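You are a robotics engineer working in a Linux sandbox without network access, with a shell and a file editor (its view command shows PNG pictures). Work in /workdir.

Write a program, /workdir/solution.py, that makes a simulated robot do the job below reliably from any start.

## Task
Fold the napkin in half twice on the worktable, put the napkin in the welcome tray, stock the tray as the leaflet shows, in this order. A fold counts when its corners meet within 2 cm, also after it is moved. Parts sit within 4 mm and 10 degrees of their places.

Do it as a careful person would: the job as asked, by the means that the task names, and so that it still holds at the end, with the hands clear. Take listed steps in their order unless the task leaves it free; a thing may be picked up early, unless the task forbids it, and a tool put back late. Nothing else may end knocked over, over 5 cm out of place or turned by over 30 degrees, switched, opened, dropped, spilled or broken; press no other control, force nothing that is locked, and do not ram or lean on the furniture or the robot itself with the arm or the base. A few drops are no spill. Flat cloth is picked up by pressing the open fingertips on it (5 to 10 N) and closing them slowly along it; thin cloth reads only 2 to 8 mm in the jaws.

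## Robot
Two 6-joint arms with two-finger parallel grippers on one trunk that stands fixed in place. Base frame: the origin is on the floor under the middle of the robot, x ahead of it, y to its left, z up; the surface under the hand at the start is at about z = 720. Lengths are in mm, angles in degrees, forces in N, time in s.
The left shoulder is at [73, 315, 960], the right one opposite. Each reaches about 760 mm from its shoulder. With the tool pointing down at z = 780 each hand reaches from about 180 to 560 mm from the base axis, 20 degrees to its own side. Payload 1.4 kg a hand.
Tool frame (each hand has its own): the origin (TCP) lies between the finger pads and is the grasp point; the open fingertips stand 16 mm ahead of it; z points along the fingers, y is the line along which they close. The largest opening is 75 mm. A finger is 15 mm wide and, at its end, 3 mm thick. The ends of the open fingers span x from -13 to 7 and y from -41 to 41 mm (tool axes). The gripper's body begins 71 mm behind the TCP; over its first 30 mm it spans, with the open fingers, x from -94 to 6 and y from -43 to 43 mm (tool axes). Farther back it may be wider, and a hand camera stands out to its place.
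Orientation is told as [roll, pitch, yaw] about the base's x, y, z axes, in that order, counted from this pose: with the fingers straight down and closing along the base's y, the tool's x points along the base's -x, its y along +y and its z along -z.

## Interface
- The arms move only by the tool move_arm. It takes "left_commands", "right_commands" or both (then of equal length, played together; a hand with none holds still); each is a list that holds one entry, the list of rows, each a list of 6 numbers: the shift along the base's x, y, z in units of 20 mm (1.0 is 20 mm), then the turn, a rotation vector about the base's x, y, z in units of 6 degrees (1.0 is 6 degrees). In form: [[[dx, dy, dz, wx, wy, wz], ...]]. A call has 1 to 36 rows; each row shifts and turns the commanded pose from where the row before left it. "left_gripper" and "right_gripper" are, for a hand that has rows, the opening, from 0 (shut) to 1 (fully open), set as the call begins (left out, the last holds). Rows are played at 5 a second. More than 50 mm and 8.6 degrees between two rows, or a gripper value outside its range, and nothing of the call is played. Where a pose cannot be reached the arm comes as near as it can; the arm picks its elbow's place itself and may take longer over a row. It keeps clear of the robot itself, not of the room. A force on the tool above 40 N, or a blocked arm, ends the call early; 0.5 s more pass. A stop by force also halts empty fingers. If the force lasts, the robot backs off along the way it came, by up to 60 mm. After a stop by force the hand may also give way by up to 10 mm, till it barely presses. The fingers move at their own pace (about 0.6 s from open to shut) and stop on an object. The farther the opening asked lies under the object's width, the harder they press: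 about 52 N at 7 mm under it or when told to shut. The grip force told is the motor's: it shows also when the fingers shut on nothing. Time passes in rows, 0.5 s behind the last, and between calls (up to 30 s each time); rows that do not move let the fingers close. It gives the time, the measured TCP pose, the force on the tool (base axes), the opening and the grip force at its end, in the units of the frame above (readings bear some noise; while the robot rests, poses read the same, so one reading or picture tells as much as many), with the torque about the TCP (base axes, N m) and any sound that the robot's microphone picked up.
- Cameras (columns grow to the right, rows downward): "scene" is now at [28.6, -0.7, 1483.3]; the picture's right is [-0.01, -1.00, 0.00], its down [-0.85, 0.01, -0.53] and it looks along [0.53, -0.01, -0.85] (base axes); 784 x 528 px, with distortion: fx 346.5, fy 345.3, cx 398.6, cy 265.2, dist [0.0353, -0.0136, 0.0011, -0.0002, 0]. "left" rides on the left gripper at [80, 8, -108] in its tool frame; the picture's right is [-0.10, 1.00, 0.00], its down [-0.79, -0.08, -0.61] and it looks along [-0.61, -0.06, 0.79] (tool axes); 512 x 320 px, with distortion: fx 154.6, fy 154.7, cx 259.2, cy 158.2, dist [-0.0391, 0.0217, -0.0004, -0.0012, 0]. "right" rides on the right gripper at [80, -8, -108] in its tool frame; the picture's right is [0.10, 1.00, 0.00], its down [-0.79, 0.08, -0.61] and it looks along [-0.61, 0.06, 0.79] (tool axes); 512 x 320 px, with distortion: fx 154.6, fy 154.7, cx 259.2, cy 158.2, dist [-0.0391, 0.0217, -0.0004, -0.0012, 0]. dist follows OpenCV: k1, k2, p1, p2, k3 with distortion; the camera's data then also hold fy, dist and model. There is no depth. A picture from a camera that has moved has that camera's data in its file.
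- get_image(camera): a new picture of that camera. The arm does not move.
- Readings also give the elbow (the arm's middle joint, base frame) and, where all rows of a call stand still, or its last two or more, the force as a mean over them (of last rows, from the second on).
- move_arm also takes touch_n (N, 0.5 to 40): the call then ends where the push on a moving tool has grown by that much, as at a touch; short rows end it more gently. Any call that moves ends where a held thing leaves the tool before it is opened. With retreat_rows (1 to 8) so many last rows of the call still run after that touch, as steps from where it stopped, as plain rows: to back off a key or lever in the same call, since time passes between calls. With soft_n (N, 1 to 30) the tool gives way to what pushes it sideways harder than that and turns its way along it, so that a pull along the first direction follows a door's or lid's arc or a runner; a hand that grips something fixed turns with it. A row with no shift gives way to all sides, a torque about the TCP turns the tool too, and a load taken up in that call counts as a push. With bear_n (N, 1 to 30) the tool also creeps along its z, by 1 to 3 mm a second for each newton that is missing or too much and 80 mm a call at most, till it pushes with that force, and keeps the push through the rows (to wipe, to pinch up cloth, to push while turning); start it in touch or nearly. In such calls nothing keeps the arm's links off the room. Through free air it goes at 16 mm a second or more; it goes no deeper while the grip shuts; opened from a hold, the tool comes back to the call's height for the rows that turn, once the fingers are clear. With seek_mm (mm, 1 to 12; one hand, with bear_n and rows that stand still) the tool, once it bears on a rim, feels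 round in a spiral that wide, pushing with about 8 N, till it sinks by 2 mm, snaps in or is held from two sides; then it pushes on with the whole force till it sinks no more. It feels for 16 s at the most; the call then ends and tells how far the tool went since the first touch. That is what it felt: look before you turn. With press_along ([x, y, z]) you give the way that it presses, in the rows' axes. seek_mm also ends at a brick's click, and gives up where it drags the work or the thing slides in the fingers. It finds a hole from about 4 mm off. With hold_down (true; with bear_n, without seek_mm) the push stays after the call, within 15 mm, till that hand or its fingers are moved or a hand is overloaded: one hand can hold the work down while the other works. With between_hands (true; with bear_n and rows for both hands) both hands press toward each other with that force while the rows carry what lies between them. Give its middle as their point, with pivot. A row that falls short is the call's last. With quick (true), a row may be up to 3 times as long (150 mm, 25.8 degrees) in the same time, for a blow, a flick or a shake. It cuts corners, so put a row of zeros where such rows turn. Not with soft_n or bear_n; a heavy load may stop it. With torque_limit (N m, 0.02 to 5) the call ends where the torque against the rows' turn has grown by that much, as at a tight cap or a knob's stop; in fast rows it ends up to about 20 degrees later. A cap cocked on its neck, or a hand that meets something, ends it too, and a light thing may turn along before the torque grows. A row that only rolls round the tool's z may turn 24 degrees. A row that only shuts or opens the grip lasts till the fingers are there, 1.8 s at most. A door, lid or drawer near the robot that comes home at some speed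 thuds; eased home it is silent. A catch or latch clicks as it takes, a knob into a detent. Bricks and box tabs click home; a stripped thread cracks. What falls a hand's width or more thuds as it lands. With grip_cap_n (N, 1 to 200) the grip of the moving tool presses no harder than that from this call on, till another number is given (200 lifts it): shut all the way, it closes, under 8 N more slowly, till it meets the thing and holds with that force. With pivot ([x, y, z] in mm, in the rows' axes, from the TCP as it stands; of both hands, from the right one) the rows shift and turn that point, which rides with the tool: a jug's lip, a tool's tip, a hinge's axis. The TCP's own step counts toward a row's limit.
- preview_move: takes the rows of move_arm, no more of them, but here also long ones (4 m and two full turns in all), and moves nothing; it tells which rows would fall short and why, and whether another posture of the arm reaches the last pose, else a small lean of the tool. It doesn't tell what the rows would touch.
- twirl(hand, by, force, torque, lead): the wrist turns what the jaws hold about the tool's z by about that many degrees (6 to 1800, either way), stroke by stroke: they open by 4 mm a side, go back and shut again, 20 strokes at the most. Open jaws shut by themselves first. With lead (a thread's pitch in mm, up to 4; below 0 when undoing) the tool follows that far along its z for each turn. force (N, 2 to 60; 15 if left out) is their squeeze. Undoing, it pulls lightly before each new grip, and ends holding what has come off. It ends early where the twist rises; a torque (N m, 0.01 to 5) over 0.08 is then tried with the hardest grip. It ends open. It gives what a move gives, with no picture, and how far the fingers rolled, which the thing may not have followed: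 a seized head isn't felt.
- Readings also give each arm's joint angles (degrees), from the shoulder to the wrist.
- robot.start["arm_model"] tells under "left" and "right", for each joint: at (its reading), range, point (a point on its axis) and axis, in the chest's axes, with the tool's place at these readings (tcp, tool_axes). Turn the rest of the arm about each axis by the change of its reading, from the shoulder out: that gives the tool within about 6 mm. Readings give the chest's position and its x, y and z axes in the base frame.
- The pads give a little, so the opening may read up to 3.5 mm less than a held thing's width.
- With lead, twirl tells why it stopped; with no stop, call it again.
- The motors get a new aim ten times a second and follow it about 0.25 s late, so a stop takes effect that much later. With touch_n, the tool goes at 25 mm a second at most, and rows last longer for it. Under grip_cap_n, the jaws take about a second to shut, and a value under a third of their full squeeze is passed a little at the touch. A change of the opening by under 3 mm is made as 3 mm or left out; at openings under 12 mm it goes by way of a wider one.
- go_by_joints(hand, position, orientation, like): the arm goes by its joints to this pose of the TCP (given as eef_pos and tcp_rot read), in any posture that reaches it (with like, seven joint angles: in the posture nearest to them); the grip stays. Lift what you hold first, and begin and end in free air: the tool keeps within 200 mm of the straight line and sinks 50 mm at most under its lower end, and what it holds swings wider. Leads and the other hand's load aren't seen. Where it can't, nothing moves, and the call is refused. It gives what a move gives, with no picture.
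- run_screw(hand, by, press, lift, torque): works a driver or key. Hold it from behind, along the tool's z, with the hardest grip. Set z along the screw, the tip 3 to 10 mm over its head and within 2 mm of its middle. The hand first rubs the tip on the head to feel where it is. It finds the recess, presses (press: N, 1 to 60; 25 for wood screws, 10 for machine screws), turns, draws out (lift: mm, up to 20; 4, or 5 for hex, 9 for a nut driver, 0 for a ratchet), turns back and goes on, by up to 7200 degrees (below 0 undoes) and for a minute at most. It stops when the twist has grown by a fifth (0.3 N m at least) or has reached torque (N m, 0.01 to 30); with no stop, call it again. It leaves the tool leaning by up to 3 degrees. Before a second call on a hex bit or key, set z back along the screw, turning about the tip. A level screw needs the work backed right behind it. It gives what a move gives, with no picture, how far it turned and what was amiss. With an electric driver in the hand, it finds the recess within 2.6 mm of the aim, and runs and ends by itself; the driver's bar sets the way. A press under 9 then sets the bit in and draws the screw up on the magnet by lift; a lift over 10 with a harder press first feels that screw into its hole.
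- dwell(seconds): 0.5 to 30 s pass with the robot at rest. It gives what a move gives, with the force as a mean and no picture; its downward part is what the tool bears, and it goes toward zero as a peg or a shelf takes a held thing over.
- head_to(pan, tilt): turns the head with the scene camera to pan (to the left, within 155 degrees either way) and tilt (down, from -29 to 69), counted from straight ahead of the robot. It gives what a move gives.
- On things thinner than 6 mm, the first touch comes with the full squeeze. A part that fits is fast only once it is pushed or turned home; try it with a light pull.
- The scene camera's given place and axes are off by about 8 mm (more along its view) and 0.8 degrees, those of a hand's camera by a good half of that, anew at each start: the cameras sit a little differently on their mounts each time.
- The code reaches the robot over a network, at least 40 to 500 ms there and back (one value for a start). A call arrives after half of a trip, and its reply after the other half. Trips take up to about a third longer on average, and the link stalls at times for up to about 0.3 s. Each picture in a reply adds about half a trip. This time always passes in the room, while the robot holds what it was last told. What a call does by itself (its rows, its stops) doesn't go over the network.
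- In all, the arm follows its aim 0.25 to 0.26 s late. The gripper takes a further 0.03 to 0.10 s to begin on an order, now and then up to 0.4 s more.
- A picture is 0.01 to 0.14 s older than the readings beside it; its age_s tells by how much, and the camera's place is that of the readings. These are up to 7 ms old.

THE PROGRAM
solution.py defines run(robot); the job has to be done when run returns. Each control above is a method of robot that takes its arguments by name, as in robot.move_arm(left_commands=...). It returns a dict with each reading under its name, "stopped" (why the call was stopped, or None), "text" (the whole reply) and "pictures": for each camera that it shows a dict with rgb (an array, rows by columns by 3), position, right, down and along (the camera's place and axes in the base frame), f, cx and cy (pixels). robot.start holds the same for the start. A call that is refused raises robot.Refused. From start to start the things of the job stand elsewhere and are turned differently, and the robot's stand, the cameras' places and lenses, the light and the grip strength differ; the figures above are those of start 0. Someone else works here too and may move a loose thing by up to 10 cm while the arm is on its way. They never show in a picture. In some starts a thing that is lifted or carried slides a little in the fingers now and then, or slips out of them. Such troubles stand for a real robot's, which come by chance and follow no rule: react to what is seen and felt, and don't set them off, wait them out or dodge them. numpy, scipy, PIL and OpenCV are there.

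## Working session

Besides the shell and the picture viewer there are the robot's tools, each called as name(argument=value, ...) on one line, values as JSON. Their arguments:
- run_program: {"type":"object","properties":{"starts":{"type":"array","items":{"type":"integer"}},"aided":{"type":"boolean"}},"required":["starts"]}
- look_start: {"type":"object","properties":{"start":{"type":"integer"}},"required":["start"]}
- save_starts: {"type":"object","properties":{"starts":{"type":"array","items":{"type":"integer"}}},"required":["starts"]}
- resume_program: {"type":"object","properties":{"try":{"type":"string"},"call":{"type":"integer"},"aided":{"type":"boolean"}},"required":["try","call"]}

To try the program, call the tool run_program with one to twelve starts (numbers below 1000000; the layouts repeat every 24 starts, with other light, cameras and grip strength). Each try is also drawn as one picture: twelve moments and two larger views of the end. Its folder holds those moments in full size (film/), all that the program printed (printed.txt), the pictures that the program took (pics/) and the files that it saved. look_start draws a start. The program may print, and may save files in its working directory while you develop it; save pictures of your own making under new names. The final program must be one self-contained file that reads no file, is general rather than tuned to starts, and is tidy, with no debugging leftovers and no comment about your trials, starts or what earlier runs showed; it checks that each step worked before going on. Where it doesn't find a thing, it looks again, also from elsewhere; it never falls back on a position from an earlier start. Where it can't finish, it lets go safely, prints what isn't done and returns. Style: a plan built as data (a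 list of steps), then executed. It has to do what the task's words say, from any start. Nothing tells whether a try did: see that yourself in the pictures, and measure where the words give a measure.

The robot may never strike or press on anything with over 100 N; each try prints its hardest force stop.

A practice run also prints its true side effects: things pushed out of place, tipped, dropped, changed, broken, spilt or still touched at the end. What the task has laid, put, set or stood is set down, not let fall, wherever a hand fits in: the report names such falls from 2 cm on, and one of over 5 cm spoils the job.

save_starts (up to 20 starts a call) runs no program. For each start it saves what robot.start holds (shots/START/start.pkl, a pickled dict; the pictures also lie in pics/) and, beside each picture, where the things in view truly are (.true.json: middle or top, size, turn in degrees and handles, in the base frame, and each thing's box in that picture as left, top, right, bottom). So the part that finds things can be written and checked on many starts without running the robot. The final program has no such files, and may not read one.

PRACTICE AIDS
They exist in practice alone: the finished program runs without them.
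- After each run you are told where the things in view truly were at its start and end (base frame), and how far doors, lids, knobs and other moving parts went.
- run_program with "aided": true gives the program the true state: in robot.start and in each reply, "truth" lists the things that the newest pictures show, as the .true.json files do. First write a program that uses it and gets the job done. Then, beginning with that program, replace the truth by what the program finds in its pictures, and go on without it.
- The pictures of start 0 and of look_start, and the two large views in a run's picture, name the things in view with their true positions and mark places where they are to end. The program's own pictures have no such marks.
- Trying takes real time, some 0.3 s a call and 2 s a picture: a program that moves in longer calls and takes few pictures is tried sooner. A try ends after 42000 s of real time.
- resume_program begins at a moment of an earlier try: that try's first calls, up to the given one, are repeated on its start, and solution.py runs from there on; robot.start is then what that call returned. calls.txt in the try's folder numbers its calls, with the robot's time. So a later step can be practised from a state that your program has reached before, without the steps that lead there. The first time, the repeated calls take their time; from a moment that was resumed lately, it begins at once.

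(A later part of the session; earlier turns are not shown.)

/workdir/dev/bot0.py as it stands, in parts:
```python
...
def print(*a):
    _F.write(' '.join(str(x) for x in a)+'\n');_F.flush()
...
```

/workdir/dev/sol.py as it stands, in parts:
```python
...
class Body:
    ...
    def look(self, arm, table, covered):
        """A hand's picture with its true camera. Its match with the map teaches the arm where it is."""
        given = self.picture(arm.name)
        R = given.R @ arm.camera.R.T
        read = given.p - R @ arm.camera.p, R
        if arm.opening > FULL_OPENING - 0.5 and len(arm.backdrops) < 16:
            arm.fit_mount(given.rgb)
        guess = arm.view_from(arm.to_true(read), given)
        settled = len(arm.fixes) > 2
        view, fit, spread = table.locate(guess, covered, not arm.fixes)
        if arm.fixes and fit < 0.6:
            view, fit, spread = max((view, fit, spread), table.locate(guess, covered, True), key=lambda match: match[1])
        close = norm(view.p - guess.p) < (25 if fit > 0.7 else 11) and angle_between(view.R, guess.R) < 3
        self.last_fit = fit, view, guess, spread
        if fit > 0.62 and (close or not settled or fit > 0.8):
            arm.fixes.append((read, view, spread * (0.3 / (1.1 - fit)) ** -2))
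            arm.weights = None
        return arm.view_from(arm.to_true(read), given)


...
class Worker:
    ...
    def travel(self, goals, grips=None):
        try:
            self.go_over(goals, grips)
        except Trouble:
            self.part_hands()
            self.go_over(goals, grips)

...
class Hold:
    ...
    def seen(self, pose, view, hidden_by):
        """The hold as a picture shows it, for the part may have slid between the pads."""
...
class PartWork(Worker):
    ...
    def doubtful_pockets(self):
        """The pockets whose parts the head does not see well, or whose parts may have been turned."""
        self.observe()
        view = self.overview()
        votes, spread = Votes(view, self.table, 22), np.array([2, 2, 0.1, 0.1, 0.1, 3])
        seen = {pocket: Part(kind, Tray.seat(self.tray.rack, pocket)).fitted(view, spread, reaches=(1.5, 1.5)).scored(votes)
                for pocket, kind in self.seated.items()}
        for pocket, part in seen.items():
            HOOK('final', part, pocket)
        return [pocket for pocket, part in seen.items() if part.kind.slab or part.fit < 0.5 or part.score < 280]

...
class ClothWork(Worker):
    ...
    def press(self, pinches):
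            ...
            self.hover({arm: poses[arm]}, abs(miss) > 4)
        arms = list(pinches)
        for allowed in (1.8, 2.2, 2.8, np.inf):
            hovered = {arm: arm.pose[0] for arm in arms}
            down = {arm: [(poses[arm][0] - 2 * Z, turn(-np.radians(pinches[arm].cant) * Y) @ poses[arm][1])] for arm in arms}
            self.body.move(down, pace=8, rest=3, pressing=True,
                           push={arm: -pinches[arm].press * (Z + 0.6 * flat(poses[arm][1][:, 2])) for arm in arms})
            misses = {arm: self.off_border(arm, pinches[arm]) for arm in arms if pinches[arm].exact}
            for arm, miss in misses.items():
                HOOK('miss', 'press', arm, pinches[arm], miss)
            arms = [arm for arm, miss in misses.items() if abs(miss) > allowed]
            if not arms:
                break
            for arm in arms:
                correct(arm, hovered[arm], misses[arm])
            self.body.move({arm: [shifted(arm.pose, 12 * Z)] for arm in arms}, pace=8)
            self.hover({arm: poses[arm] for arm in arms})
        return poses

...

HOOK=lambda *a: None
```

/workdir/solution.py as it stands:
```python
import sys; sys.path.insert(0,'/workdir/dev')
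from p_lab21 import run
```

```bash
cd /workdir/dev && sed -n 330,815p src/m_napkin.py | cut -c1-220
```

```text
class NapkinWork(ClothWork, PartWork):
    """Spreading and folding the napkin."""

    layers = 1
    home = None
    removals = 0
    chance = np.random.default_rng(0)

    @property
    def haste(self):
        """The share of the time for the napkin that has been spent."""
        return (time.time() - self.begun) / PATIENCE_S

    @property
    def leeway(self):
        """How much more the napkin's shape may be off as the time for beginning anew runs out."""
        return np.interp(self.haste, [0.3, 0.8, 1.0], [0, 2, 6])

    def long_slope(self, end, way, length, inside):
        """The way down for hanging cloth from so far `inside` the table's near edge. Where the cloth first touches, it is drawn level."""
        run = min((end[0] - max(self.table.low[0] + inside, 185)) / way[0], 1.4 * length)
        start, stroke = end - run * way, np.clip(run - length + 55, 50, 125)
        knee = start + stroke * way + (length - 45) * Z
        return [start + (length + 60) * Z, start + (length + 15) * Z, start + 30 * way + (length - 22) * Z, knee, (knee + end) / 2 + 3 * Z, end + 5 * Z]

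    def was_held(self, bend):
        return any(norm(flat(bend.point - grip)) < 80 for grip in self.grips)

    def drawn_out(self, wishes, side, spread=80):
        """Lays that draw the napkin out in its lane behind both hands: away from the robot (side 1) or toward it (-1)."""
        pinches = self.is_new(wishes) and self.choose_pinches(wishes, spread)
        ends = [self.lane + [side * (HALF - 8) + x, y, 0] for x, y in ((0, 0), (-12, 0), (0, 12), (0, -12), (-12, 20), (-12, -20), (25, 0))]
        for end in ends if pinches and side > 0 and self.dips()[0] > 0 else ():
            yield self.plan_lay(pinches, self.over_edge(end, NAPKIN - 14, 130), Y, NAPKIN - 8)
        depth = min(footprint(self.leaflet.solids()[0])[:, 0].min() - self.table.low[0] - 30, 385)
        for end, inside in itertools.product(ends, (-45,) if side > 0 else (max(depth, 355), 345)) if pinches else ():
            yield self.plan_lay(pinches, self.long_slope(end, side * X, NAPKIN - 14, inside), Y, NAPKIN - 8)

    def hem_pinches(self, bends, side):
        """Pairs of pinches at the ends of a hem with what they lose in merit: the one that is hard to reach may move along the hem."""
        wishes = {arm: Pinch(*bend.hold) for arm, bend in zip(self.arms, bends)}
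        yield 0, wishes
        far = max(self.arms, key=lambda arm: norm(wishes[arm].point - arm.chain.base))
        start, end = (bend.point for bend in (bends if far is self.left else bends[::-1]))
        inward = side * np.cross(Z, unit(bends[0].point - bends[1].point))
        for by in (60, 100):
            if norm(end - start) - by > 160:
                yield 20 + 0.8 * by, wishes | {far: Pinch(start + by * unit(end - start) + 16 * inward, bearing(inward), 44)}

    def two_hand_spreads(self, cloth, stale):
        """Lays that take the napkin by the ends of a hem and draw it out with that hem in front.

        Where a fold stays in a napkin that is nearly open, it is taken by the worse of its sides and turned,
        so that this side is next drawn over the table's edge.
        """
        choices, share = [], cloth.area / NAPKIN ** 2
        turning = share > 0.74 and (stale % 3 == 2 or stale % 3 == 1 and max(cloth.sides()[1::2]) < NAPKIN - 20)
        weight = np.interp(share, [0.5, 0.8], [0.2, 1.2]) + 2 * turning
        for merit, start, end in cloth.hems()[:8] if share > 0.3 else cloth.far_sides():
            if min(start.hold[0][0], end.hold[0][0]) > self.table.low[0] + 15:
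                held = self.was_held(start) + self.was_held(end)
                merit += (share < 0.75) * self.chance.normal(0, 15 * min(stale, 4)) - (0, 15 * min(stale, 4) * (not turning), 250)[held]
                merit -= 110 * turning * (cloth.squareness(start) + cloth.squareness(end))
                for side, bends in ((1, (end, start)), (-1, (start, end))):
                    spin = abs(wrap(90 * side - bearing(end.point - start.point)))
                    twist = weight * abs(spin - 90 * turning) + 4 * max(spin - 35, 0) * (side < 0 and share > 0.6)
                    for loss, wishes in self.hem_pinches(bends, side) if spin < 130 else ():
                        choices.append((merit - loss - twist + 10 * side, side, wishes))
        for _, side, wishes in sorted(choices, key=lambda choice: -choice[0])[:30]:
            yield from self.drawn_out(wishes, side)

    def is_new(self, wishes):
        """Whether these pinches differ from those that have failed since the napkin last moved."""
        return not any(failed.keys() == wishes.keys() and all(norm(failed[arm].point - wish.point) < 12 for arm, wish in wishes.items())
                       for failed in self.failures)

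    def drawn_aslant(self, arm, wish):
        """Lays that draw the napkin out behind one hand."""
        pinches = self.is_new({arm: wish}) and self.choose_pinches({arm: wish}, 80)
        for angle, far in ((40, 160), (25, 140), (0, 120)) if pinches else ():
            way = heading(angle * arm.side)
            yield self.plan_lay(pinches, self.long_slope(self.lane + far * way, way, 1.2 * NAPKIN, 70), Y)

    def one_hand_spreads(self, cloth):
        """Lays that take the napkin by a sharp tip."""
        bends = [bend for bend in cloth.bends() if bend.hold[0][0] > self.table.low[0] + 15]
        for bend in sorted(bends, key=lambda bend: bend.angle - 60 * cloth.squareness(bend) + 150 * self.was_held(bend))[:4]:
            for arm in sorted(self.arms, key=lambda arm: -arm.side * bend.point[1]):
                yield from self.drawn_aslant(arm, Pinch(*bend.hold))

    def spreads(self, stale):
        """Lays that take folds out of the napkin. They differ as the count of `stale` ones, which did no good, rises."""
        cloth = self.cloth
        if self.layers == 2:
            yield from self.unfold_strip(cloth)
        if self.layers == 4:
            yield from self.lift_corner(cloth)
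        if stale % 6 == 5 and cloth.area < 0.7 * NAPKIN ** 2:
            yield from self.one_hand_spreads(cloth)
        yield from self.two_hand_spreads(cloth, stale)
        yield from self.one_hand_spreads(cloth)
        yield from self.lift_corner(cloth)

    def pull(self, ends, length):
        """Presses inside two points of the outline and draws them `length` apart. Then each hand in turn presses its end flat."""
        way, by = unit(ends[0] - ends[1]), max(length - norm(ends[0] - ends[1]), 0) / 2 + 6
        wishes = [Pinch(end - 30 * out, bearing(way), 10, slide=max(by, 20) * out) for end, out in zip(ends, (way, -way))]
        choices = filter(None, (self.choose_pinches(dict(zip(self.arms, order)), 80) for order in (wishes, wishes[::-1])))
        presses = first(sorted(choices, key=lambda two: sum(press.cost for press in two.values())), 'the hems are out of reach')
        HOOK('plan', presses)
        poses = self.approach(presses)

        def moved(arm, out, up):
            return self.leaned(arm, nib_of(arm.pose) + out * unit(presses[arm].slide) + up * Z, poses[arm][1], 3.0)

        self.body.move({arm: [shifted(pose, -Z)] for arm, pose in poses.items()}, pace=8, rest=3, push=dict.fromkeys(poses, -8 * Z), pressing=True)
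        self.body.move({arm: [moved(arm, by + 5, 0)] for arm in poses}, pace=8, rest=2, bear=-8 * Z)
        HOOK('pulled')
        for arm in poses:
            self.body.move({arm: [moved(arm, 0, 10), moved(arm, 20, 5), moved(arm, 20, 0)]}, pace=8, rest=3, push={arm: -8 * Z}, loaded=True)
        HOOK('ironed')
        self.lift_off(self.arms)

    def smooth(self):
        """Draws a napkin that lies nearly open taut along its diagonals in turn, for as long as that spreads it."""
        last = 0 * X
        for count, least in enumerate((0.85, 0.885, 0.93)):
            cloth = self.cloth
            if cloth.area < least * NAPKIN ** 2 or max(self.measures()[1]) > 22 or count > 1 and self.lies_open():
                return
            ends = min(cloth.corners()[::2], cloth.corners()[1::2], key=lambda two: norm(two[0] - two[1]) + abs((two[0] - two[1]) @ last))
            last = unit(ends[0] - ends[1])
            self.pull(ends, math.sqrt(2) * NAPKIN)
            self.see_cloth()

    def tauten(self):
        """Draws an open napkin taut along its checks, where it is shortest."""
        lines = list(itertools.product((0, 1), (0.15, 0.5, 0.85)))
        for _ in range(3):
            if self.cloth.area < 0.92 * NAPKIN ** 2 or max(self.measures()[1]) > 10 or not 4.5 < self.slack() < 24:
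                return
            line = min(lines, key=lambda line: norm(np.subtract(*self.cloth.chord(*line))))
            lines.remove(line)
            HOOK('note', ('tauten', line, [round(norm(np.subtract(*self.cloth.chord(k, t))) - NAPKIN) for k in (0, 1) for t in (0.15, 0.5, 0.85)]))
            self.pull(self.cloth.chord(*line), NAPKIN)
            self.see_cloth()
            HOOK('note', ('tautened', [round(norm(np.subtract(*self.cloth.chord(k, t))) - NAPKIN) for k in (0, 1) for t in (0.15, 0.5, 0.85)]))

    def spread(self):
        """Hangs the napkin and lays it down, at least once, till it lies open. While there is time it has to lie taut, too."""
        best = stale = 0
        self.see_cloth()
        while self.haste < 1:
            try:
                self.clear_lane()
                self.lay(self.planned(functools.partial(self.spreads, stale), 'the napkin offers no place to take it by'))
                self.layers = 1
                self.see_cloth()
                self.smooth()
                self.tauten()
            except Trouble as trouble:
                HOOK('trouble', trouble)
                self.see_cloth()
            if self.lies_open() and self.slack() < np.interp(self.haste, [0, 0.2, 0.5, 0.8], [6.8, 8.5, 12, 19]):
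                return
            area = min(self.cloth.area, 0.8 * NAPKIN ** 2)
            best, stale = (area, 0) if area > best + 4000 else (max(0.98 * best, area), stale + 1)
        raise Trouble('the napkin does not come to lie open')

    def put_aside(self, part):
        """Takes a part out of the napkin's way, if it has not failed too often."""
        self.removals += 1
        if self.removals < 16:
            with contextlib.suppress(Trouble):
                self.make(part, functools.partial(self.way_aside, part, np.array([self.table.low[0] + 110, self.lane[1] + 400, TABLE_Z])))
            self.see_cloth()

    def clear_lane(self):
        for _ in range(3):
            part = min(self.loose, key=self.from_lane)
            if self.from_lane(part) < 16:
                self.put_aside(part)

    def planned(self, plans, complaint):
        """The first of the plans. Parts near the lane are taken away where that makes one possible."""
        for _ in range(3):
            loose = self.loose
            nearest = sorted(loose, key=self.from_lane)
            for count in range(4):
                self.loose = nearest[count:]
                try:
                    plan = next(filter(None, plans()), None)
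                finally:
                    self.loose = loose
                if plan:
                    break
            if not plan:
                break
            if not count:
                return plan
            self.put_aside(nearest[count - 1])
        raise Trouble(complaint)

    def tray_shift(self):
        """How far to draw the tray: aside where the napkin lacks room beside it, and nearer where pockets are hard to reach."""
        (near, right), tray = self.table.low, footprint(self.tray.hull)
        seats = np.array([flat(Tray.seat(self.tray.rack, pocket)[0]) for pocket in range(len(POCKETS))])

        def merit(shift):
            moved = tray + shift
            width = footprint(self.board.solids()[0])[:, 1].min() - moved[moved[:, 0] < near + 350, 1].max(initial=-1e3)
            reach = np.linalg.norm(seats + shift - self.right.chain.base, axis=1).max()
            outside = np.maximum([near + 10, right + 10] - moved[:, :2].min(0), 0).sum()
            effort = 0.45 * min(norm(shift), TRAY_SHIFT) + (norm(shift) > TRAY_SHIFT + 1) * (10 + 0.2 * norm(shift))
            return min(width, 365) - max(reach - 560, 0) - outside - effort

        return max([0 * X] + [by * heading(angle) for by in (TRAY_SHIFT, 70, 100, 130) for angle in range(0, 360, 15)], key=merit)

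    def draw_tray(self, goal, spin=0.0):
        """Takes the tray by its rim and draws its middle to a point."""
        arm, tray, (w, h) = self.right, self.tray, TRAY_HALF
        shift, R = flat(goal - tray.centre), turn(np.radians(spin) * Z)

        def moved(pose):
            return tray.centre + shift + R @ (pose[0] - tray.centre), R @ pose[1]

        def cost(pinch):
            to_cloth = np.linalg.norm(self.cloth.outline - pinch.point, axis=1).min() if self.cloth else np.inf
            return pinch.cost + abs(np.cross(pinch.point - tray.centre, unit(shift))[2]) / 100 + max(35 - to_cloth, 0) / 5

        walls = [((x, RIM / 2 - h), 0) for x in (0, -60, 60)] + [((side * (w - RIM / 2), y), 90) for side in (1, -1) for y in (0, -65, -130)]
        pinch = first(sorted((pinch for place, yaw in walls
                              for pinch, _ in self.pinch_options(arm, Pinch(tray.at(*place, RIM_Z - 11), tray.yaw + yaw, 36), 0, range(0, 41, 10))
                              if arm.joints(moved(pinch.pose), margin=7) is not None), key=cost), 'the rim of the tray is out of reach')
        HOOK('note', ('shift', shift.round(), spin, pinch.point.round(), pinch.lean))
        try:
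            self.approach({arm: replace(pinch, point=pinch.point + 10 * Z)})
            self.body.move({arm: [pinch.pose]}, pace=8)
            self.body.grip({arm: 0}, rows=6, grip_cap_n=25)
            if abs(arm.opening - RIM) < 5:
                end = moved(arm.pose)
                self.body.move({arm: [end]}, pace=5, rest=2, bear=2 * unit(shift))
                self.tray = replace(tray, centre=tray.centre + shift + flat(arm.pose[0] - end[0]), yaw=tray.yaw + spin)
        finally:
            self.body.grip({arm: 30}, rows=3)
            self.body.move({arm: [self.raised(arm, arm.pose, 50)]}, pace=12)

    def shift_tray(self):
        """Draws the tray a little way, where that is needed."""
        self.home, goal = self.tray, self.tray.centre + self.tray_shift()
        for _ in range(3):
            if norm(goal - self.tray.centre) > 15:
                with contextlib.suppress(Trouble):
                    self.draw_tray(goal)
                self.observe()

    def return_tray(self):
        """Draws the tray back, if it has gone far from where it stood."""
        for _ in range(6):
            self.observe()
            off, spin = self.tray.centre - self.home.centre, wrap(self.home.yaw - self.tray.yaw)
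            if norm(off) + 70 * abs(math.radians(spin)) < 46 and abs(spin) < 20:
                return
            with contextlib.suppress(Trouble):
                self.draw_tray(self.home.centre + 10 * unit(off), np.clip(spin, -15, 15))
        raise Trouble('the tray does not get back to its place')

    def in_order(self, cloth):
        """The napkin's corners, counter-clockwise, with the side that was last held between the second and the third."""
        corners = cloth.corners()
        k = np.linalg.norm((corners + np.roll(corners, -1, axis=0)) / 2 - np.mean(self.grips or corners[:1], axis=0), axis=1).argmin()
        return np.roll(corners, 1 - k, axis=0)

    def from_tip(self, cloth):
        """The napkin's corners, counter-clockwise, from the one that was last held."""
        corners = cloth.corners()
        return np.roll(corners, -np.linalg.norm(corners - np.mean(self.grips or corners[:1], axis=0), axis=1).argmin(), axis=0)

    def measures(self, order=in_order):
        """The lengths of the napkin's sides and the bluntness of its corners."""
        corners = order(self, self.cloth)
        return (np.linalg.norm(np.roll(corners, -1, axis=0) - corners, axis=1),
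                np.linalg.norm(corners[:, None] - self.cloth.outline, axis=-1).min(1))

    def slack(self):
        """How far the sides of the open napkin are off their length."""
        return np.abs(self.cloth.sides() - NAPKIN).max()

    def lies_open(self):
        if len(self.grips) < 2 or self.cloth.area < (0.94 - self.leeway / 200) * NAPKIN ** 2:
            return False
        a, b, c, d = self.in_order(self.cloth)
        return abs(unit(b - a + c - d)[0]) > 0.85 and self.slack() < 13 + self.leeway and max(self.measures()[1]) < 7 + self.leeway

    def is_strip(self):
        """Whether the napkin is folded in half with its corners together: else one layer would stand out."""
        sides, blunt = self.measures()
        return (np.abs(sides - [145, 288, 145, 291]) < np.add([9, 13, 9, 13], self.leeway)).all() and max(blunt[[0, 3]]) < 14 + self.leeway

    def is_packet(self):
        """Whether the napkin is folded twice with its corners together."""
        sides, blunt = self.measures(NapkinWork.from_tip)
        return max(*np.abs(sides - 149), blunt[2]) < 8.2 + 1.4 * self.leeway

    def stays_folded(self):
        sides, blunt = self.measures(NapkinWork.from_tip)
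        return max(*np.abs(sides - 153), blunt[2] + 4) < 20 + 2 * self.leeway

    def lies_in_tray(self):
        """Whether the folded napkin lies on the tray's bed and clear of the pockets."""
        points = ((self.cloth.points - self.tray.bed) @ self.tray.axes)[:, :2]
        inside = (np.abs(points) < BED_LONG / 2 + 4).all(1)
        return inside.mean() > 0.91 and points[:, 1].max() < BED_LONG / 2 + 6 and self.stays_folded()

    def over_edge(self, end, hanging, dip):
        """The way for hanging cloth down in front of the table and then over the edge, which strokes it flat."""
        near = self.table.low[0]
        x, onto = max(near - 55, 204), (near + 25, 0.6 * (hanging - dip)) if dip > 0 else (near + 80, 0.75 * hanging)
        return [np.array([x, end[1], TABLE_Z + z]) for x, z in
                ((x, hanging + 45), (x, hanging - dip), onto, (end[0] - 40, 16), (end[0], 6))]

    def dips(self):
        """How far hanging cloth may be let down in front of the table."""
        return (60, -15) if self.table.low[0] > 245 else (-15,)

    def abreast(self, wishes, leans):
        return self.choose_pinches(dict(zip(self.arms, sorted(wishes, key=lambda wish: -wish.point[1]))), 0, leans)

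    def tracks(self, wide, long):
        """Middles of free tracks from the table's near edge: roomy ones near the robot's middle first."""
        x, found, taken = self.table.low[0] + long / 2 + 8, [], self.taken()
        for spare, y in itertools.product((60, 30, 10, -10, -25), sorted(range(-220, 221, 5), key=abs)):
            if all(abs(y - other) >= 15 for other in found) and patch_of_table(np.array([x, y, TABLE_Z]), X, long, wide + spare).distance(taken).min() > 0:
                found.append(y)
        return found

    def folds(self, pinches, wide, ahead):
        """Lays that take cloth by its middle line, so that its halves hang side by side."""
        for dip, y, far in itertools.product(self.dips(), self.tracks(wide, ahead), (ahead, 175)) if pinches else ():
            way = self.over_edge(np.array([self.table.low[0] + far, y, TABLE_Z]), HALF - 10, dip)
            widest = norm(pinches[self.left].point - pinches[self.right].point) + 10
            for rolls in ((0, 0, 0, 20, 20), (30, 35, 30, 20, 20)):
                yield self.plan_lay(pinches, way, Y, widest, 1.0, rolls)

    def swivels(self, middle, closed):
        """Ways for both hands to turn the strip under their fingertips, so that its closed edge faces the tray."""
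        choices, taken = [], self.taken()
        for angle, x, y in itertools.product((60, 75, 90), range(165, 211, 15), range(-140, 141, 20)):
            place, spin = np.array([self.table.low[0] + x, y, TABLE_Z]), wrap(-angle - bearing(closed))
            choices.append((norm(place - middle) + 3 * (90 - angle) + 0.5 * abs(spin) + 0.5 * abs(y) + x, place, spin))
        for spare, (_, place, spin) in itertools.product((12, -10, -30), sorted(choices, key=lambda choice: choice[0])):
            stops = [(middle + t * (place - middle), bearing(closed) + t * spin) for t in np.linspace(0, 1, 7)]
            stops[-1] = place, stops[-1][1] + 5 * np.sign(spin)
            if all(patch_of_table(point, heading(yaw), HALF + spare, NAPKIN + spare).distance(taken).min() > 0 for point, yaw in stops[:1:-1]):
                across = HALF / 2 * heading(bearing(closed) + spin)
                if self.abreast(self.across_strip(place + across, place - across), range(20, 46, 5)):
                    yield self.presses(stops)

    def presses(self, stops):
        """The hands' ways for moving the strip through stops of its middle and its heading."""
        def ways(arm):
            points = [point + arm.side * (95 + 0.5 * k) * heading(yaw + 90) for k, (point, yaw) in enumerate(stops)]
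            start = bearing(points[3] - arm.chain.base) - stops[3][1]
            for change, lean in itertools.product((0, -20 * arm.side), (0, 10, 20, 30, 40)):
                way = [Pinch(point, start + change + yaw, 20, lean) for point, (_, yaw) in zip(points, stops)]
                if all(self.can_press(arm, pinch) for pinch in way[::-1]):
                    yield way, [arm.shape(arm.joints(pinch.pose), 20) for pinch in way]

        for choice in sorted(itertools.product(*map(ways, self.arms)), key=lambda choice: sum(way[0].lean for way, _ in choice)):
            both, shapes = zip(*choice)
            if min(map(gap_between, *shapes)) > ARM_GAP:
                return dict(zip(self.arms, both))
        return None

    def swivel(self):
        cloth, (a, b, c, d) = self.cloth, self.in_order(self.cloth)
        ways = self.planned(functools.partial(self.swivels, cloth.middle, np.cross(unit(c - b + d - a), Z)), 'there is no room to turn the napkin')
        HOOK('plan', {arm: way[0] for arm, way in ways.items()})
        poses = self.approach({arm: way[0] for arm, way in ways.items()})
        self.body.move({arm: [pose] for arm, pose in poses.items()}, pace=8, rest=3, push=dict.fromkeys(ways, -SWIVEL_PRESS * Z), pressing=True)
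        self.body.move({arm: [pinch.pose for pinch in way[1:]] for arm, way in ways.items()}, pace=14, bear=-SWIVEL_PRESS * Z)
        self.let_go(self.arms, 20)
        way = ways[self.left]
        self.grips = [np.mean(self.grips, axis=0) + turn(np.radians(way[-1].yaw - way[0].yaw) * Z) @ ((b + c) / 2 - cloth.middle)]

    def fold_once(self):
        a, b, c, d = self.in_order(self.cloth)
        ends = self.cloth.on_border([a + HALF * unit(b - a), d + HALF * unit(c - d)], unit(b - a + c - d))
        HOOK('ends', ends)
        along = unit(ends[1] - ends[0])
        wishes = [Pinch(end + 17 * way, bearing(along), 44, exact=True) for end, way in zip(ends, (along, -along))]
        self.lay(self.planned(lambda: (lay for least in (10, 20, -25) for lay in self.folds(self.abreast(wishes, range(least, 41, 5)), NAPKIN, 235)),
                              'there is no room to fold the napkin'))
        self.layers = 2

    @staticmethod
    def across_strip(closed, free):
        """Pinches that raise both layers of the strip between a point of its closed edge and one of its hems."""
        across = unit(free - closed)
        return [Pinch(closed + 14 * across, bearing(across), 44, press=10, exact=True),
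                Pinch(free - 16 * across, bearing(across), 72, press=20, exact=True, cant=2.2)]

    def fold_again(self):
        a, b, c, d = self.in_order(self.cloth)
        closed, free = self.cloth.on_border([(b + c) / 2, (a + d) / 2], unit(c - b + d - a))
        HOOK('note', ('snap', [round((q - p)[0]) for p, q in zip((closed, free), [(b + c) / 2, (a + d) / 2])]))
        self.lay(self.planned(lambda: self.folds(self.abreast(self.across_strip(closed, free), range(20, 46, 5)), HALF, 210),
                              'there is no room to fold the napkin again'))
        self.layers, self.grips = 4, [max(self.grips, key=lambda grip: grip[1] * (closed - free)[1])]

    def unfold_strip(self, cloth):
        """Takes the upper layer by its hem and draws the napkin out again."""
        a, b, c, d = self.in_order(cloth)
        inward = unit(b - a + c - d)
        for side, ends in ((1, (a, d)), (-1, (d, a))):
            along = unit(ends[1] - ends[0])
            yield from self.drawn_out({arm: Pinch(end + 24 * way + 28 * inward, bearing(along), 36)
                                       for arm, end, way in zip(self.arms, ends, (along, -along))}, side, 20 if abs(along[1]) > 0.7 else 80)

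    def lift_corner(self, cloth):
        """Takes the upper layer near a corner and hangs the napkin from there."""
        corner = self.from_tip(cloth)[2]
        for by, arm in itertools.product((52, 64, 80, 100), sorted(self.arms, key=lambda arm: -arm.side * cloth.middle[1])):
            point = corner + by * unit(cloth.middle - corner)
            yield from self.drawn_aslant(arm, Pinch(at_height(point, min(self.tray.floor(point), BED_Z) + 3), 0, 34))

    def by_tip(self):
        """A pinch with one finger on the folded napkin, against which the other one sweeps up the tip where the folds meet."""
        tip = self.from_tip(self.cloth)[0]
        inward = unit(self.cloth.middle - tip)
        point = tip + 14 * inward
        return Pinch(at_height(point, min(self.tray.floor(point), BED_Z)), bearing(inward) + 90, 52, press=10, squeeze=20, anchor=inward)

    def drag_way(self, pinch, way):
        """The points through which the folded napkin is drawn into the tray along `way`, each with how far it has turned there.

        One that is nearly in is drawn on toward the nearest corner. A hand that reaches far leans, and lays it down beyond itself.
        """
        tray, start, t = self.tray, pinch.point + pinch.opening / 2 * pinch.anchor, np.linspace(0, 1, 60)[:, None]
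        outward = flat(tray.bed) - self.right.chain.base
        middle = tray.bed - np.interp(norm(outward), [400, 480], [4, 24]) * unit(outward)
        if tray.hull.distance(self.cloth.middle + Z) < 0:
            aim = min((heading(tray.yaw + angle) for angle in range(45, 360, 90)), key=pinch.anchor.dot)
            return [(at_height(middle + far * aim, z), 0) for far, z in ((72, RIM_Z + 6), (80, BED_Z + 8))]
        aim = lying = way
        for _ in range(3):
            aim = unit(aim + lying)
            end = middle + 69 * aim
            knee = end - min(270, 0.7 * norm(flat(end - start))) * way
            curve = (1 - t) ** 3 * start + 3 * t * (1 - t) * knee + t ** 3 * end
            marks = np.r_[0, np.cumsum(np.linalg.norm(np.diff(curve, axis=0), axis=1))]
            stops, lying = [], -pinch.anchor
            for last, point in itertools.pairwise(resampled(curve, marks, np.linspace(0, marks[-1], int(marks[-1] / 30) + 2))):
                lying = unit(flat(point - last) + TRAIL * lying)
                over = np.interp(tray.hull.distance(at_height(point, TABLE_Z)), [30, 120], [RIM_Z + 28, TABLE_Z + DRAG_HEIGHT])
                stops.append((at_height(point, min(over, RIM_Z + 12 + 0.2 * norm(flat(point - end)))), wrap(bearing(lying) - bearing(-pinch.anchor))))
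        return stops + [(at_height(end + 6 * lying, BED_Z + 8), stops[-1][1])]

    def drags(self, arm):
        """Pinches of the folded napkin with the stops that take it into the tray. Short ones that leave it square come first."""
        choices = []
        for (pinch, _), veer in itertools.product(self.pinch_options(arm, self.by_tip(), 20, range(0, 46, 5)), range(-60, 61, 10)):
            stops = self.drag_way(pinch, heading(bearing(self.tray.bed - self.cloth.middle - 40 * pinch.anchor) + veer))
            askew = wrap(bearing(pinch.anchor) + stops[-1][1] - self.tray.yaw - 45, 90)
            turning = norm(np.diff([0] + [spin for _, spin in stops]))
            choices.append((pinch.cost + (veer / 50) ** 2 + (askew / 14) ** 2 + (turning / 20) ** 2, pinch, stops))
        for _, pinch, stops in sorted(choices, key=lambda choice: choice[0]):
            axis = heading(bearing(pinch.anchor) + stops[-1][1] - 90)
            for follow, roll in itertools.product((1.0, 0.7), (20, 0)):
                plan = [{arm: (point, turn(np.radians(roll) * max(0, (i + 4 - len(stops)) / 3) * axis)
                               @ tool(pinch.yaw + follow * spin, pinch.lean * max(1 - i / 4, 0)))}
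                        for i, (point, spin) in enumerate(stops)]
                if self.can_hold(plan[::-1], 7.0):
                    yield {arm: pinch}, plan

    def put_in_tray(self):
        """Takes the folded napkin by its tip and draws it over the rim."""
        pinches, plan = first(self.drags(self.right), 'the tray is out of reach')
        HOOK('plan', pinches)
        try:
            self.pinch(pinches, DRAG_HEIGHT)
            self.carry(plan, pace=14, loaded=True)
            HOOK('down')
        finally:
            self.let_go(list(pinches), 26)
```

```bash
cd /workdir/dev && cat > build.py <<'EOF'
import glob,sys,re
src='\n\n'.join(open(f).read() for f in sorted(glob.glob('/workdir/dev/src/*.py')))
open('/workdir/dev/sol.py','w').write(src)
def once(s,a,b):
    assert s.count(a)==1,(a,s.count(a))
    return s.replace(a,b)
def clean(s):
    s=once(s,"        for pocket, part in seen.items():\n            HOOK('final', part, pocket)\n","")
    s=once(s,"            for arm, miss in misses.items():\n                HOOK('miss', 'press', arm, pinches[arm], miss)\n","")
    s=once(s,"        self.last_fit = fit, view, guess, spread\n","")
    s=once(s,"\n\nHOOK=lambda *a: None\n","")
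    s=re.sub(r"except Trouble as trouble:\n +HOOK\('trouble', trouble\)\n","except Trouble:\n",s)
    s=re.sub(r"(?m)^ *HOOK\(.*\n","",s)
    assert 'HOOK' not in s
    return s
c=clean(src)
open('/workdir/dev/clean.py','w').write(c)
if 'final' in sys.argv: open('/workdir/solution.py','w').write(c)
EOF
python build.py && python -m pyflakes clean.py 2>&1 | head; python - <<'EOF'
import ast,collections,re
s=open('/workdir/dev/clean.py').read()
t=ast.parse(s)
words=collections.Counter(re.findall(r'[A-Za-z_]\w*',s))
for n in ast.walk(t):
    if isinstance(n,(ast.FunctionDef,ast.ClassDef)) and words[n.name]<2 and not n.name.startswith('__'): print('unused def',n.name,n.lineno)
    if isinstance(n,(ast.Import,ast.ImportFrom)):
        for a in n.names:
            if words[(a.asname or a.name).split('.')[0]]<2: print('unused import',a.name)
    if isinstance(n,ast.Name) and isinstance(n.ctx,ast.Store) and words[n.id]<2: print('unused name',n.id,n.lineno)
    if isinstance(n,ast.Attribute) and isinstance(n.ctx,ast.Store) and words[n.attr]<2: print('unused attr',n.attr,n.lineno)
# locals never read
for f in ast.walk(t):
    if isinstance(f,ast.FunctionDef):
        st={n.id for n in ast.walk(f) if isinstance(n,ast.Name) and isinstance(n.ctx,ast.Store)}|{a.arg for a in f.args.args}
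        ld={n.id for n in ast.walk(f) if isinstance(n,ast.Name) and isinstance(n.ctx,ast.Load)}
        u=st-ld-{'_','self','cls'}
        if u: print('unread',f.name,f.lineno,u)
print(len(s.splitlines()), max(map(len,s.splitlines())))
EOF
head -40 clean.py; tail -15 clean.py; sed 's/ gap .*//' /tmp/mn_a.txt | tail -30 | cut -c1-200
```

```text
python3.13: No module named pyflakes
unused import field
unused import minimize
unused name TIP 409
unread skin 1227 {'eye'}
unread skin 1287 {'eye'}
unread edges 1291 {'eye'}
unread skin 1317 {'eye'}
unread edges 1321 {'eye'}
unread part_hands 1721 {'attempt'}
3266 155
"""Folds the napkin twice, lays it in the welcome tray and stocks the tray as the leaflet shows.

Lengths are in mm. A pose is a pair (position, rotation matrix). The head camera, levelled on the
table's edges, gives a map of the table top. Hand pictures are matched to that map, which tells
where the soft arms truly are; all work is done in the frame of that map.
"""
import cmath
import contextlib
import copy
import functools
import itertools
import math
import time
from dataclasses import dataclass, field, replace

import cv2
import numpy as np
from scipy import ndimage
from scipy.optimize import least_squares, minimize
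from scipy.spatial.transform import Rotation

# ---------------------------------------------------------------- geometry

X, Y, Z = np.eye(3)
DOWN = np.diag([-1.0, 1.0, -1.0])
JOINTS = [0, 1, 3, 4, 5, 6]


class Trouble(Exception):
    """A step did not work out."""


def first(candidates, complaint):
    """The first candidate that is not None."""
    for candidate in candidates:
        if candidate is not None:
            return candidate
    raise Trouble(complaint)


        Step('put the napkin in the tray', Job.put_in_tray, needs=Job.stays_folded, shape=Job.lies_in_tray),
        *(Step(f'set {name} in the tray', Job.stock_all, items) for name, items in LEAFLET.items()),
        Step('check the parts in the tray', Job.check_stock),
        Step('leave the tray where it stood', Job.return_tray)]


def run(robot):
    job = Job(robot)
    try:
        job.carry_out(PLAN)
    except Exception as trouble:
        job.withdraw()
        print(f'Stopped: {trouble}. Not done:', '; '.join(step.text for step in PLAN[job.done:]))
    else:
        print('The napkin is folded twice and lies in the stocked tray.')
0: cpu 24 lay2@[577.  52.] | lay2e@[506.  35.] | swivel -95 | lay2e@[481.   0.] | [35, 35] | tray lean 5 way -84 askew -26
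```

```bash
cd /workdir/runs && ls 133_start1236 | head; ls -d 133_* | head -20; grep -n "#" /workdir/dev/clean.py | cut -c1-190 | head -70
```

```text
calls.txt
check_stock_1209.pkl
film
film.png
fold_again_194.pkl
fold_again_761.pkl
fold_once_134.pkl
fold_once_714.pkl
log.txt
pics
133_start1236
133_start1237
133_start1238
133_start1239
133_start1240
133_start1241
133_start1242
133_start1243
133_start1244
133_start1245
133_start1246
133_start1247
22:# ---------------------------------------------------------------- geometry
241:# ---------------------------------------------------------------- the table as a map
246:# Where the near, right, left and far edge show, counted from the table's middle.
406:# ---------------------------------------------------------------- the arms
411:# A joint stops this far short of its command, held by friction.
413:# In small steps: how far it stops short after turning back, how far it slips on when it does not,
414:# and the scatter of both.
419:# How far a joint gives way, in radians for a newton millimetre.
421:# The outlines of the two fingertips in the right hand's picture, in pixels from their apexes,
422:# and where such an apex is on the tool.
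426:# Spheres (x, y, z, radius) in the tool's frame: a shut finger, and the rest of the hand with its camera.
780:# ---------------------------------------------------------------- solids and clearances
843:# ---------------------------------------------------------------- finding rigid things in pictures
845:# Colours against the table's wood: the logarithms of red over green, of green over blue and of the light,
846:# then how much each of them varies.
1137:# ---------------------------------------------------------------- the things on the table
1146:# The rack's pockets, row by row from its outer edge: x, y and radius in the tray's axes.
1152:# A part's score in a head picture from which on it is surely there.
1164:    # Shifts along its x after which it looks much the same.
1447:# ---------------------------------------------------------------- seeing the napkin
1626:# ---------------------------------------------------------------- moving about
1628:# The point of the shut fingers that touches the table.
1837:# ---------------------------------------------------------------- handling the parts
1839:# Points of the pads that may meet a part, the best first.
2388:# ---------------------------------------------------------------- handling the napkin
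3183:# ---------------------------------------------------------------- the job
3241:# The leaflet's steps, with the pocket of each part.
```

```bash
cd /workdir/dev && grep -n "^TIP\b" -B2 -A2 src/c_arms.py; grep -ln "\bTIP\b\|\bminimize\b\|\bfield\b" hs.py hl.py mn.py mp.py ml.py p_lab21.py mock*.py 2>/dev/null; cat src/k_hands.py | sed -n 75,209p; ls /workdir/runs/133_start1236 | tail -22; tail -c 1500 /workdir/runs/133_start1236/log.txt
```

```text
2-
3-FULL_OPENING = 75.0
4:TIP = 16.0
5-SHORT = 'a hand fell short of its way'
6-# A joint stops this far short of its command, held by friction.
    def tracks_apart(self, tracks):
        """Whether the arms keep clear of each other when they follow these tracks together."""
        shapes = []
        for arm in self.arms:
            track = tracks.get(arm, np.array([arm.q, arm.q]))
            marks = arm.effort(track, 40)
            shapes.append([arm.shape(q, arm.opening) for q in resampled(track, marks, np.linspace(0, marks[-1], 16))])
        gaps = [gap_between(*two) for two in zip(*shapes)]
        return min(gaps) > min(ARM_GAP + 12, gaps[0], gaps[-1]) - 4

    def way_over(self, arm, goal, aside):
        """A joint track to a pose, over everything that stands on the table, that comes in from `aside` mm to the arm's side."""
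        ends = [arm.pose, goal] + [self.leaned(arm, nib_of(goal) + aside * arm.side * Y, goal[1], 3.0)] * (aside > 0)
        for extra in (0, 40, 80, 130, 180):
            start, end, *beside = [self.raised(arm, pose, max(TRAVEL_Z + extra - nib_of(pose)[2], 0)) for pose in ends]
            over = arm.along_joints(*[arm.joints(pose, margin=1) for pose in (start, *beside, end)])
            if min(clearance(arm.shape(q, FULL_OPENING), self.solids()) for q in over[min(2, len(over) - 1)::2]) > 12:
                break
        down = [arm.joints(blend(end, goal, t), margin=1) for t in (0.5, 1)]
        return arm.along_joints(*over[1:], *[q for q in down if q is not None])

    def part_hands(self):
        """Moves the hands apart, one at a time, where they block each other."""
        for arm, attempt in itertools.product(self.arms, range(3)):
            other, moves = self.other(arm), []
            for way in map(unit, itertools.product((-1, 0, 1), (0, arm.side), (0, 1))):
                pose = shifted(arm.pose, 35 * way)
                q = arm.joints(pose)
                if q is not None and way.any() and clearance(arm.shape(q, arm.opening), self.solids()) > 3:
                    moves.append((gap_between(arm.shape(q, arm.opening), other.shape(other.q, other.opening)), q))
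            for _, q in sorted(moves, key=lambda move: -move[0])[:5]:
                if not self.body.play({arm: arm.along_joints(q)}, pace=15):
                    break

    def travel(self, goals, grips=None):
        try:
            self.go_over(goals, grips)
        except Trouble:
            self.part_hands()
            self.go_over(goals, grips)

    def go_over(self, goals, grips):
        """Takes hands to poses by their joints."""
        low = [arm for arm in goals if nib_of(arm.pose)[2] < TRAVEL_Z - 15]
        if low:
            self.body.move({arm: [self.raised(arm, arm.pose, TRAVEL_Z - nib_of(arm.pose)[2])] for arm in low}, rest=0)
        for aside in (0, 80, 160):
            tracks = {arm: self.way_over(arm, goal, aside) for arm, goal in goals.items()}
            if self.tracks_apart(tracks):
                return self.body.follow(tracks, pace=40, grips=grips)
            for a, b in itertools.permutations(goals, 2):
                if self.tracks_apart({a: tracks[a]}) and self.tracks_apart({a: tracks[a][[-1, -1]], b: tracks[b]}):
                    for arm in (a, b):
                        self.body.follow({arm: tracks[arm]}, pace=40, grips=grips)
                    return None
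        self.body.move({arm: [self.leaned(arm, nib_of(arm.pose) + 120 * arm.side * Y, arm.pose[1], 3.0)] for arm in goals})
        self.body.follow({arm: self.way_over(arm, goal, 160) for arm, goal in goals.items()}, pace=40, grips=grips)

    @staticmethod
    def parking(*arms):
        """The goals that take hands out of the head's view of the table."""
        goals = {arm: (np.array([150, arm.side * 555, 1000.0]), tool(arm.side * 70, 10)) for arm in arms}
        return {arm: goal for arm, goal in goals.items() if norm(goal[0] - arm.pose[0]) > 40}

    def park(self):
        if self.parking(*self.arms):
            self.travel(self.parking(*self.arms))

    def overview(self):
        return self.body.picture('scene').placed(self.head.p, self.head.R)

    def look(self, arm):
        return self.body.look(arm, self.table, self.covered(arm.view_from(arm.pose, arm.camera).p))

    def glance(self, arm):
        """A hand's picture as seen from where the hand is believed to be."""
        return arm.view_from(arm.pose, self.body.picture(arm.name))

    def survey(self, *kinds):
        """Maps the table, finds the things on it, and lets the arms learn where they truly are."""
        self.wanted = list(kinds)
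        self.park()
        for (pan, tilt), slack in itertools.product(HEAD_POSES, (80, 50, 120)):
            try:
                self.body.call('head_to', pan=pan, tilt=tilt)
                self.head, middle = level_on_table(self.body.picture('scene'), slack)
                self.table = TableMap(middle)
                self.table.add(self.head, self.table.known)
                self.find_large_things(self.head)
                break
            except Trouble as trouble:
                complaint = trouble
        else:
            raise complaint
        self.table.known &= ~self.covered(self.head.p)
        self.observe()
        middle = self.cloth.middle if self.cloth else np.r_[self.table.low[0] + 200, 0, 0]
        for back, aside, heights, yaw in ((90, 135, [900], 25), (40, 135, [890], -10), (100, 125, [800, 840, 890], -20)):
            goals = {}
            for arm, z in itertools.product(self.arms, heights):
                if arm not in goals or self.room(arm, arm.joints(goals[arm]), FULL_OPENING) < 25:
                    goals[arm] = self.leaned(arm, at_height(middle + [-back, arm.side * aside, 0], z), tool(-arm.side * yaw))
            self.travel(goals)
            for arm in self.arms:
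                self.look(arm)

    def find_large_things(self, view):
        behind = np.any([np.zeros(view.rgb.shape[:2], bool)] + [part.pixels(view) for part in self.parts], axis=0)
        leaflet = Leaflet.find(Votes(view, self.table), self.table, self.leaflet, behind)
        votes = Votes(view, self.table, ignored=silhouette(view, leaflet.solids()))
        self.leaflet, self.board, self.tray = leaflet, Board.find(votes, self.table, self.board, behind), Tray.find(votes, self.table, self.tray, behind)

    def observe(self):
        """Parks the hands and brings what is known of the things up to date with a head picture."""
        self.park()
        view = self.overview()
        self.find_large_things(view)
        self.table.add(view, self.covered(view.p))
        self.cloth = self.cloth_in(view)
        ignored = grow(silhouette(view, self.leaflet.solids()), 1)
        for part in self.parts[len(self.loose):]:
            ignored |= grow(part.pixels(view), 1)
        if self.cloth:
            ignored |= grow(cv2.fillPoly(np.zeros(ignored.shape, np.uint8), [np.round(view.project(self.cloth.outline)).astype(np.int32)], 1), 2)
        felt, known = grow(silhouette(view, self.board.solids()), 1), self.loose
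        for mask in (ignored | silhouette(view, [self.tray.hull]), ignored):
            self.loose = find_parts(Votes(view, self.table, 22, mask, felt), self.table, self.floor, self.wanted, known)
            if self.cloth and self.tray.hull.distance(self.cloth.middle) > 0 or all(part.score > SURE / 2 for part in self.loose):
                break
        self.cloth = self.cloth_in(view)

    def cloth_in(self, view):
        ignored = grow(hidden(view.p, self.table, self.things(self.tray)), 1)
        cloth = find_cloth(view, self.table, ignored, TABLE_Z + 3)
        return find_cloth(view, self.table, ignored, BED_Z + 3) if cloth and self.tray.hull.distance(cloth.middle + Z) < 0 else cloth
film
film.png
fold_again_194.pkl
fold_again_761.pkl
fold_once_134.pkl
fold_once_714.pkl
log.txt
pics
pics.pkl
printed.txt
put_in_tray_789.pkl
return_tray_1224.pkl
shift_tray_13.pkl
solution.py
spread_219.pkl
spread_27.pkl
stock_all_1100.pkl
stock_all_807.pkl
stock_all_866.pkl
stock_all_993.pkl
swivel_180.pkl
swivel_747.pkl
r] FINAL bell 0.53 474 [ 1.8 -1.7  0.1] tilt 0 yaw 0
[1213 2660s 5158r] FINAL cup 0.46 376 [-0.9 -0.4  0. ] tilt 0
[1213 2660s 5158r] FINAL cup 0.64 704 [ 2.1 -1.4  0. ] tilt 0
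[1215 2666s 5161r]   look right fit 0.80 innov [0.2 0.4 1.5] [-0.1  0.2 -0.4] resid [ 0.  -0.   0.1] at [ 445.2 -318.8  853. ] [-3.4 -1.9  0.4] mount [4.8 1.2 2. ] 0.98
[1216 2666s 5161r]   rack fit 0.94 [-0.8  0.9  0.3] [ 0.2 -0.1  0. ]
[1216 2666s 5161r] INPOCKET heart True [1.  0.9 1. ] tilt 0 yaw -2 fit 0.72 score 0 true [ 1.4 -0.8  0. ] tilt 0 yaw -1
[1219 2669s 5163r]   look right fit 0.73 innov [ 0.9 -0.8  0.3] [ 0.2  0.  -0.1] resid [ 0.1 -0.2  0.1] at [ 501.8 -311.8  851.3] [-2.  -1.   0.5] mount [4.8 1.2 2. ] 0.98
[1220 2669s 5164r]   rack fit 0.99 [ 0.4 -0.5 -0.4] [ 0.1 -0.1  0. ]
[1220 2669s 5164r] INPOCKET bell True [ 1.6 -0.8  0.8] tilt 1 yaw -1 fit 0.84 score 0 true [ 1.8 -1.7  0.1] tilt 0 yaw 0
[1223 2673s 5166r]   look right fit 0.72 innov [-0.2 -0.4  0.8] [ 0.2  0.2 -0.2] resid [ 0.1 -0.2  0.2] at [ 552.6 -306.4  836.6] [-1.6  9.1  0.4] mount [4.8 1.2 2. ] 0.98
[1224 2673s 5167r]   rack fit 0.96 [-0.2 -0.9 -0.1] [ 0.1 -0.1 -0.1]
[1224 2673s 5168r] INPOCKET cup True [-0.5 -0.2 -2.7] tilt 4 yaw 0 fit 0.54 score 689 true [-0.9 -0.4  0. ] tilt 0
[1224 2673s 5168r] SAVED return_tray_1224 after call 1224
[1227 2679s 5173r] OBSERVE cpu 1.1 tray [-0.1  0.1] 0.5 [485.0, -246.0] -173.0
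[1228 2679s 5176r] OBSERVE cpu 1.0 tray [-0.2  0.2] 0.5 [485.0, -246.0] -173.0
[1228 2679s 5176r] RES done 62
```

```bash
cd /workdir/runs/133_start1236 && ls | grep -v pkl; tail -c 600 printed.txt; cd /workdir; sed 's/ gap .*//' /tmp/mn_a.txt /tmp/mn_b.txt | cut -c1-200
```

```text
calls.txt
film
film.png
log.txt
pics
printed.txt
solution.py
0: cpu 24 lay2@[577.  52.] | lay2e@[506.  35.] | swivel -95 | lay2e@[481.   0.] | [35, 35] | tray lean 5 way -84 askew -26
1: cpu 34 shift[-46.  13.] r564 | lay2@[571. -44.] | lay2e@[500. -45.] | swivel -95 | lay2e@[475. -90.] | [35, 35] | tray lean 0 way -129 askew 6
12: cpu 25 shift[ -2. -41.] r538 | lay2@[346. 108.] | lay2e@[551. 100.] | swivel -95 | lay2e@[526.  25.] | [35, 35] | tray lean 20 way -130 askew -2
13: cpu 29 shift[-20. -77.] r536 | lay2@[562.   4.] | lay2e@[492.   0.] | swivel -95 | lay2e@[432.   0.] | [35, 35] | tray lean 0 way -58 askew -13
```

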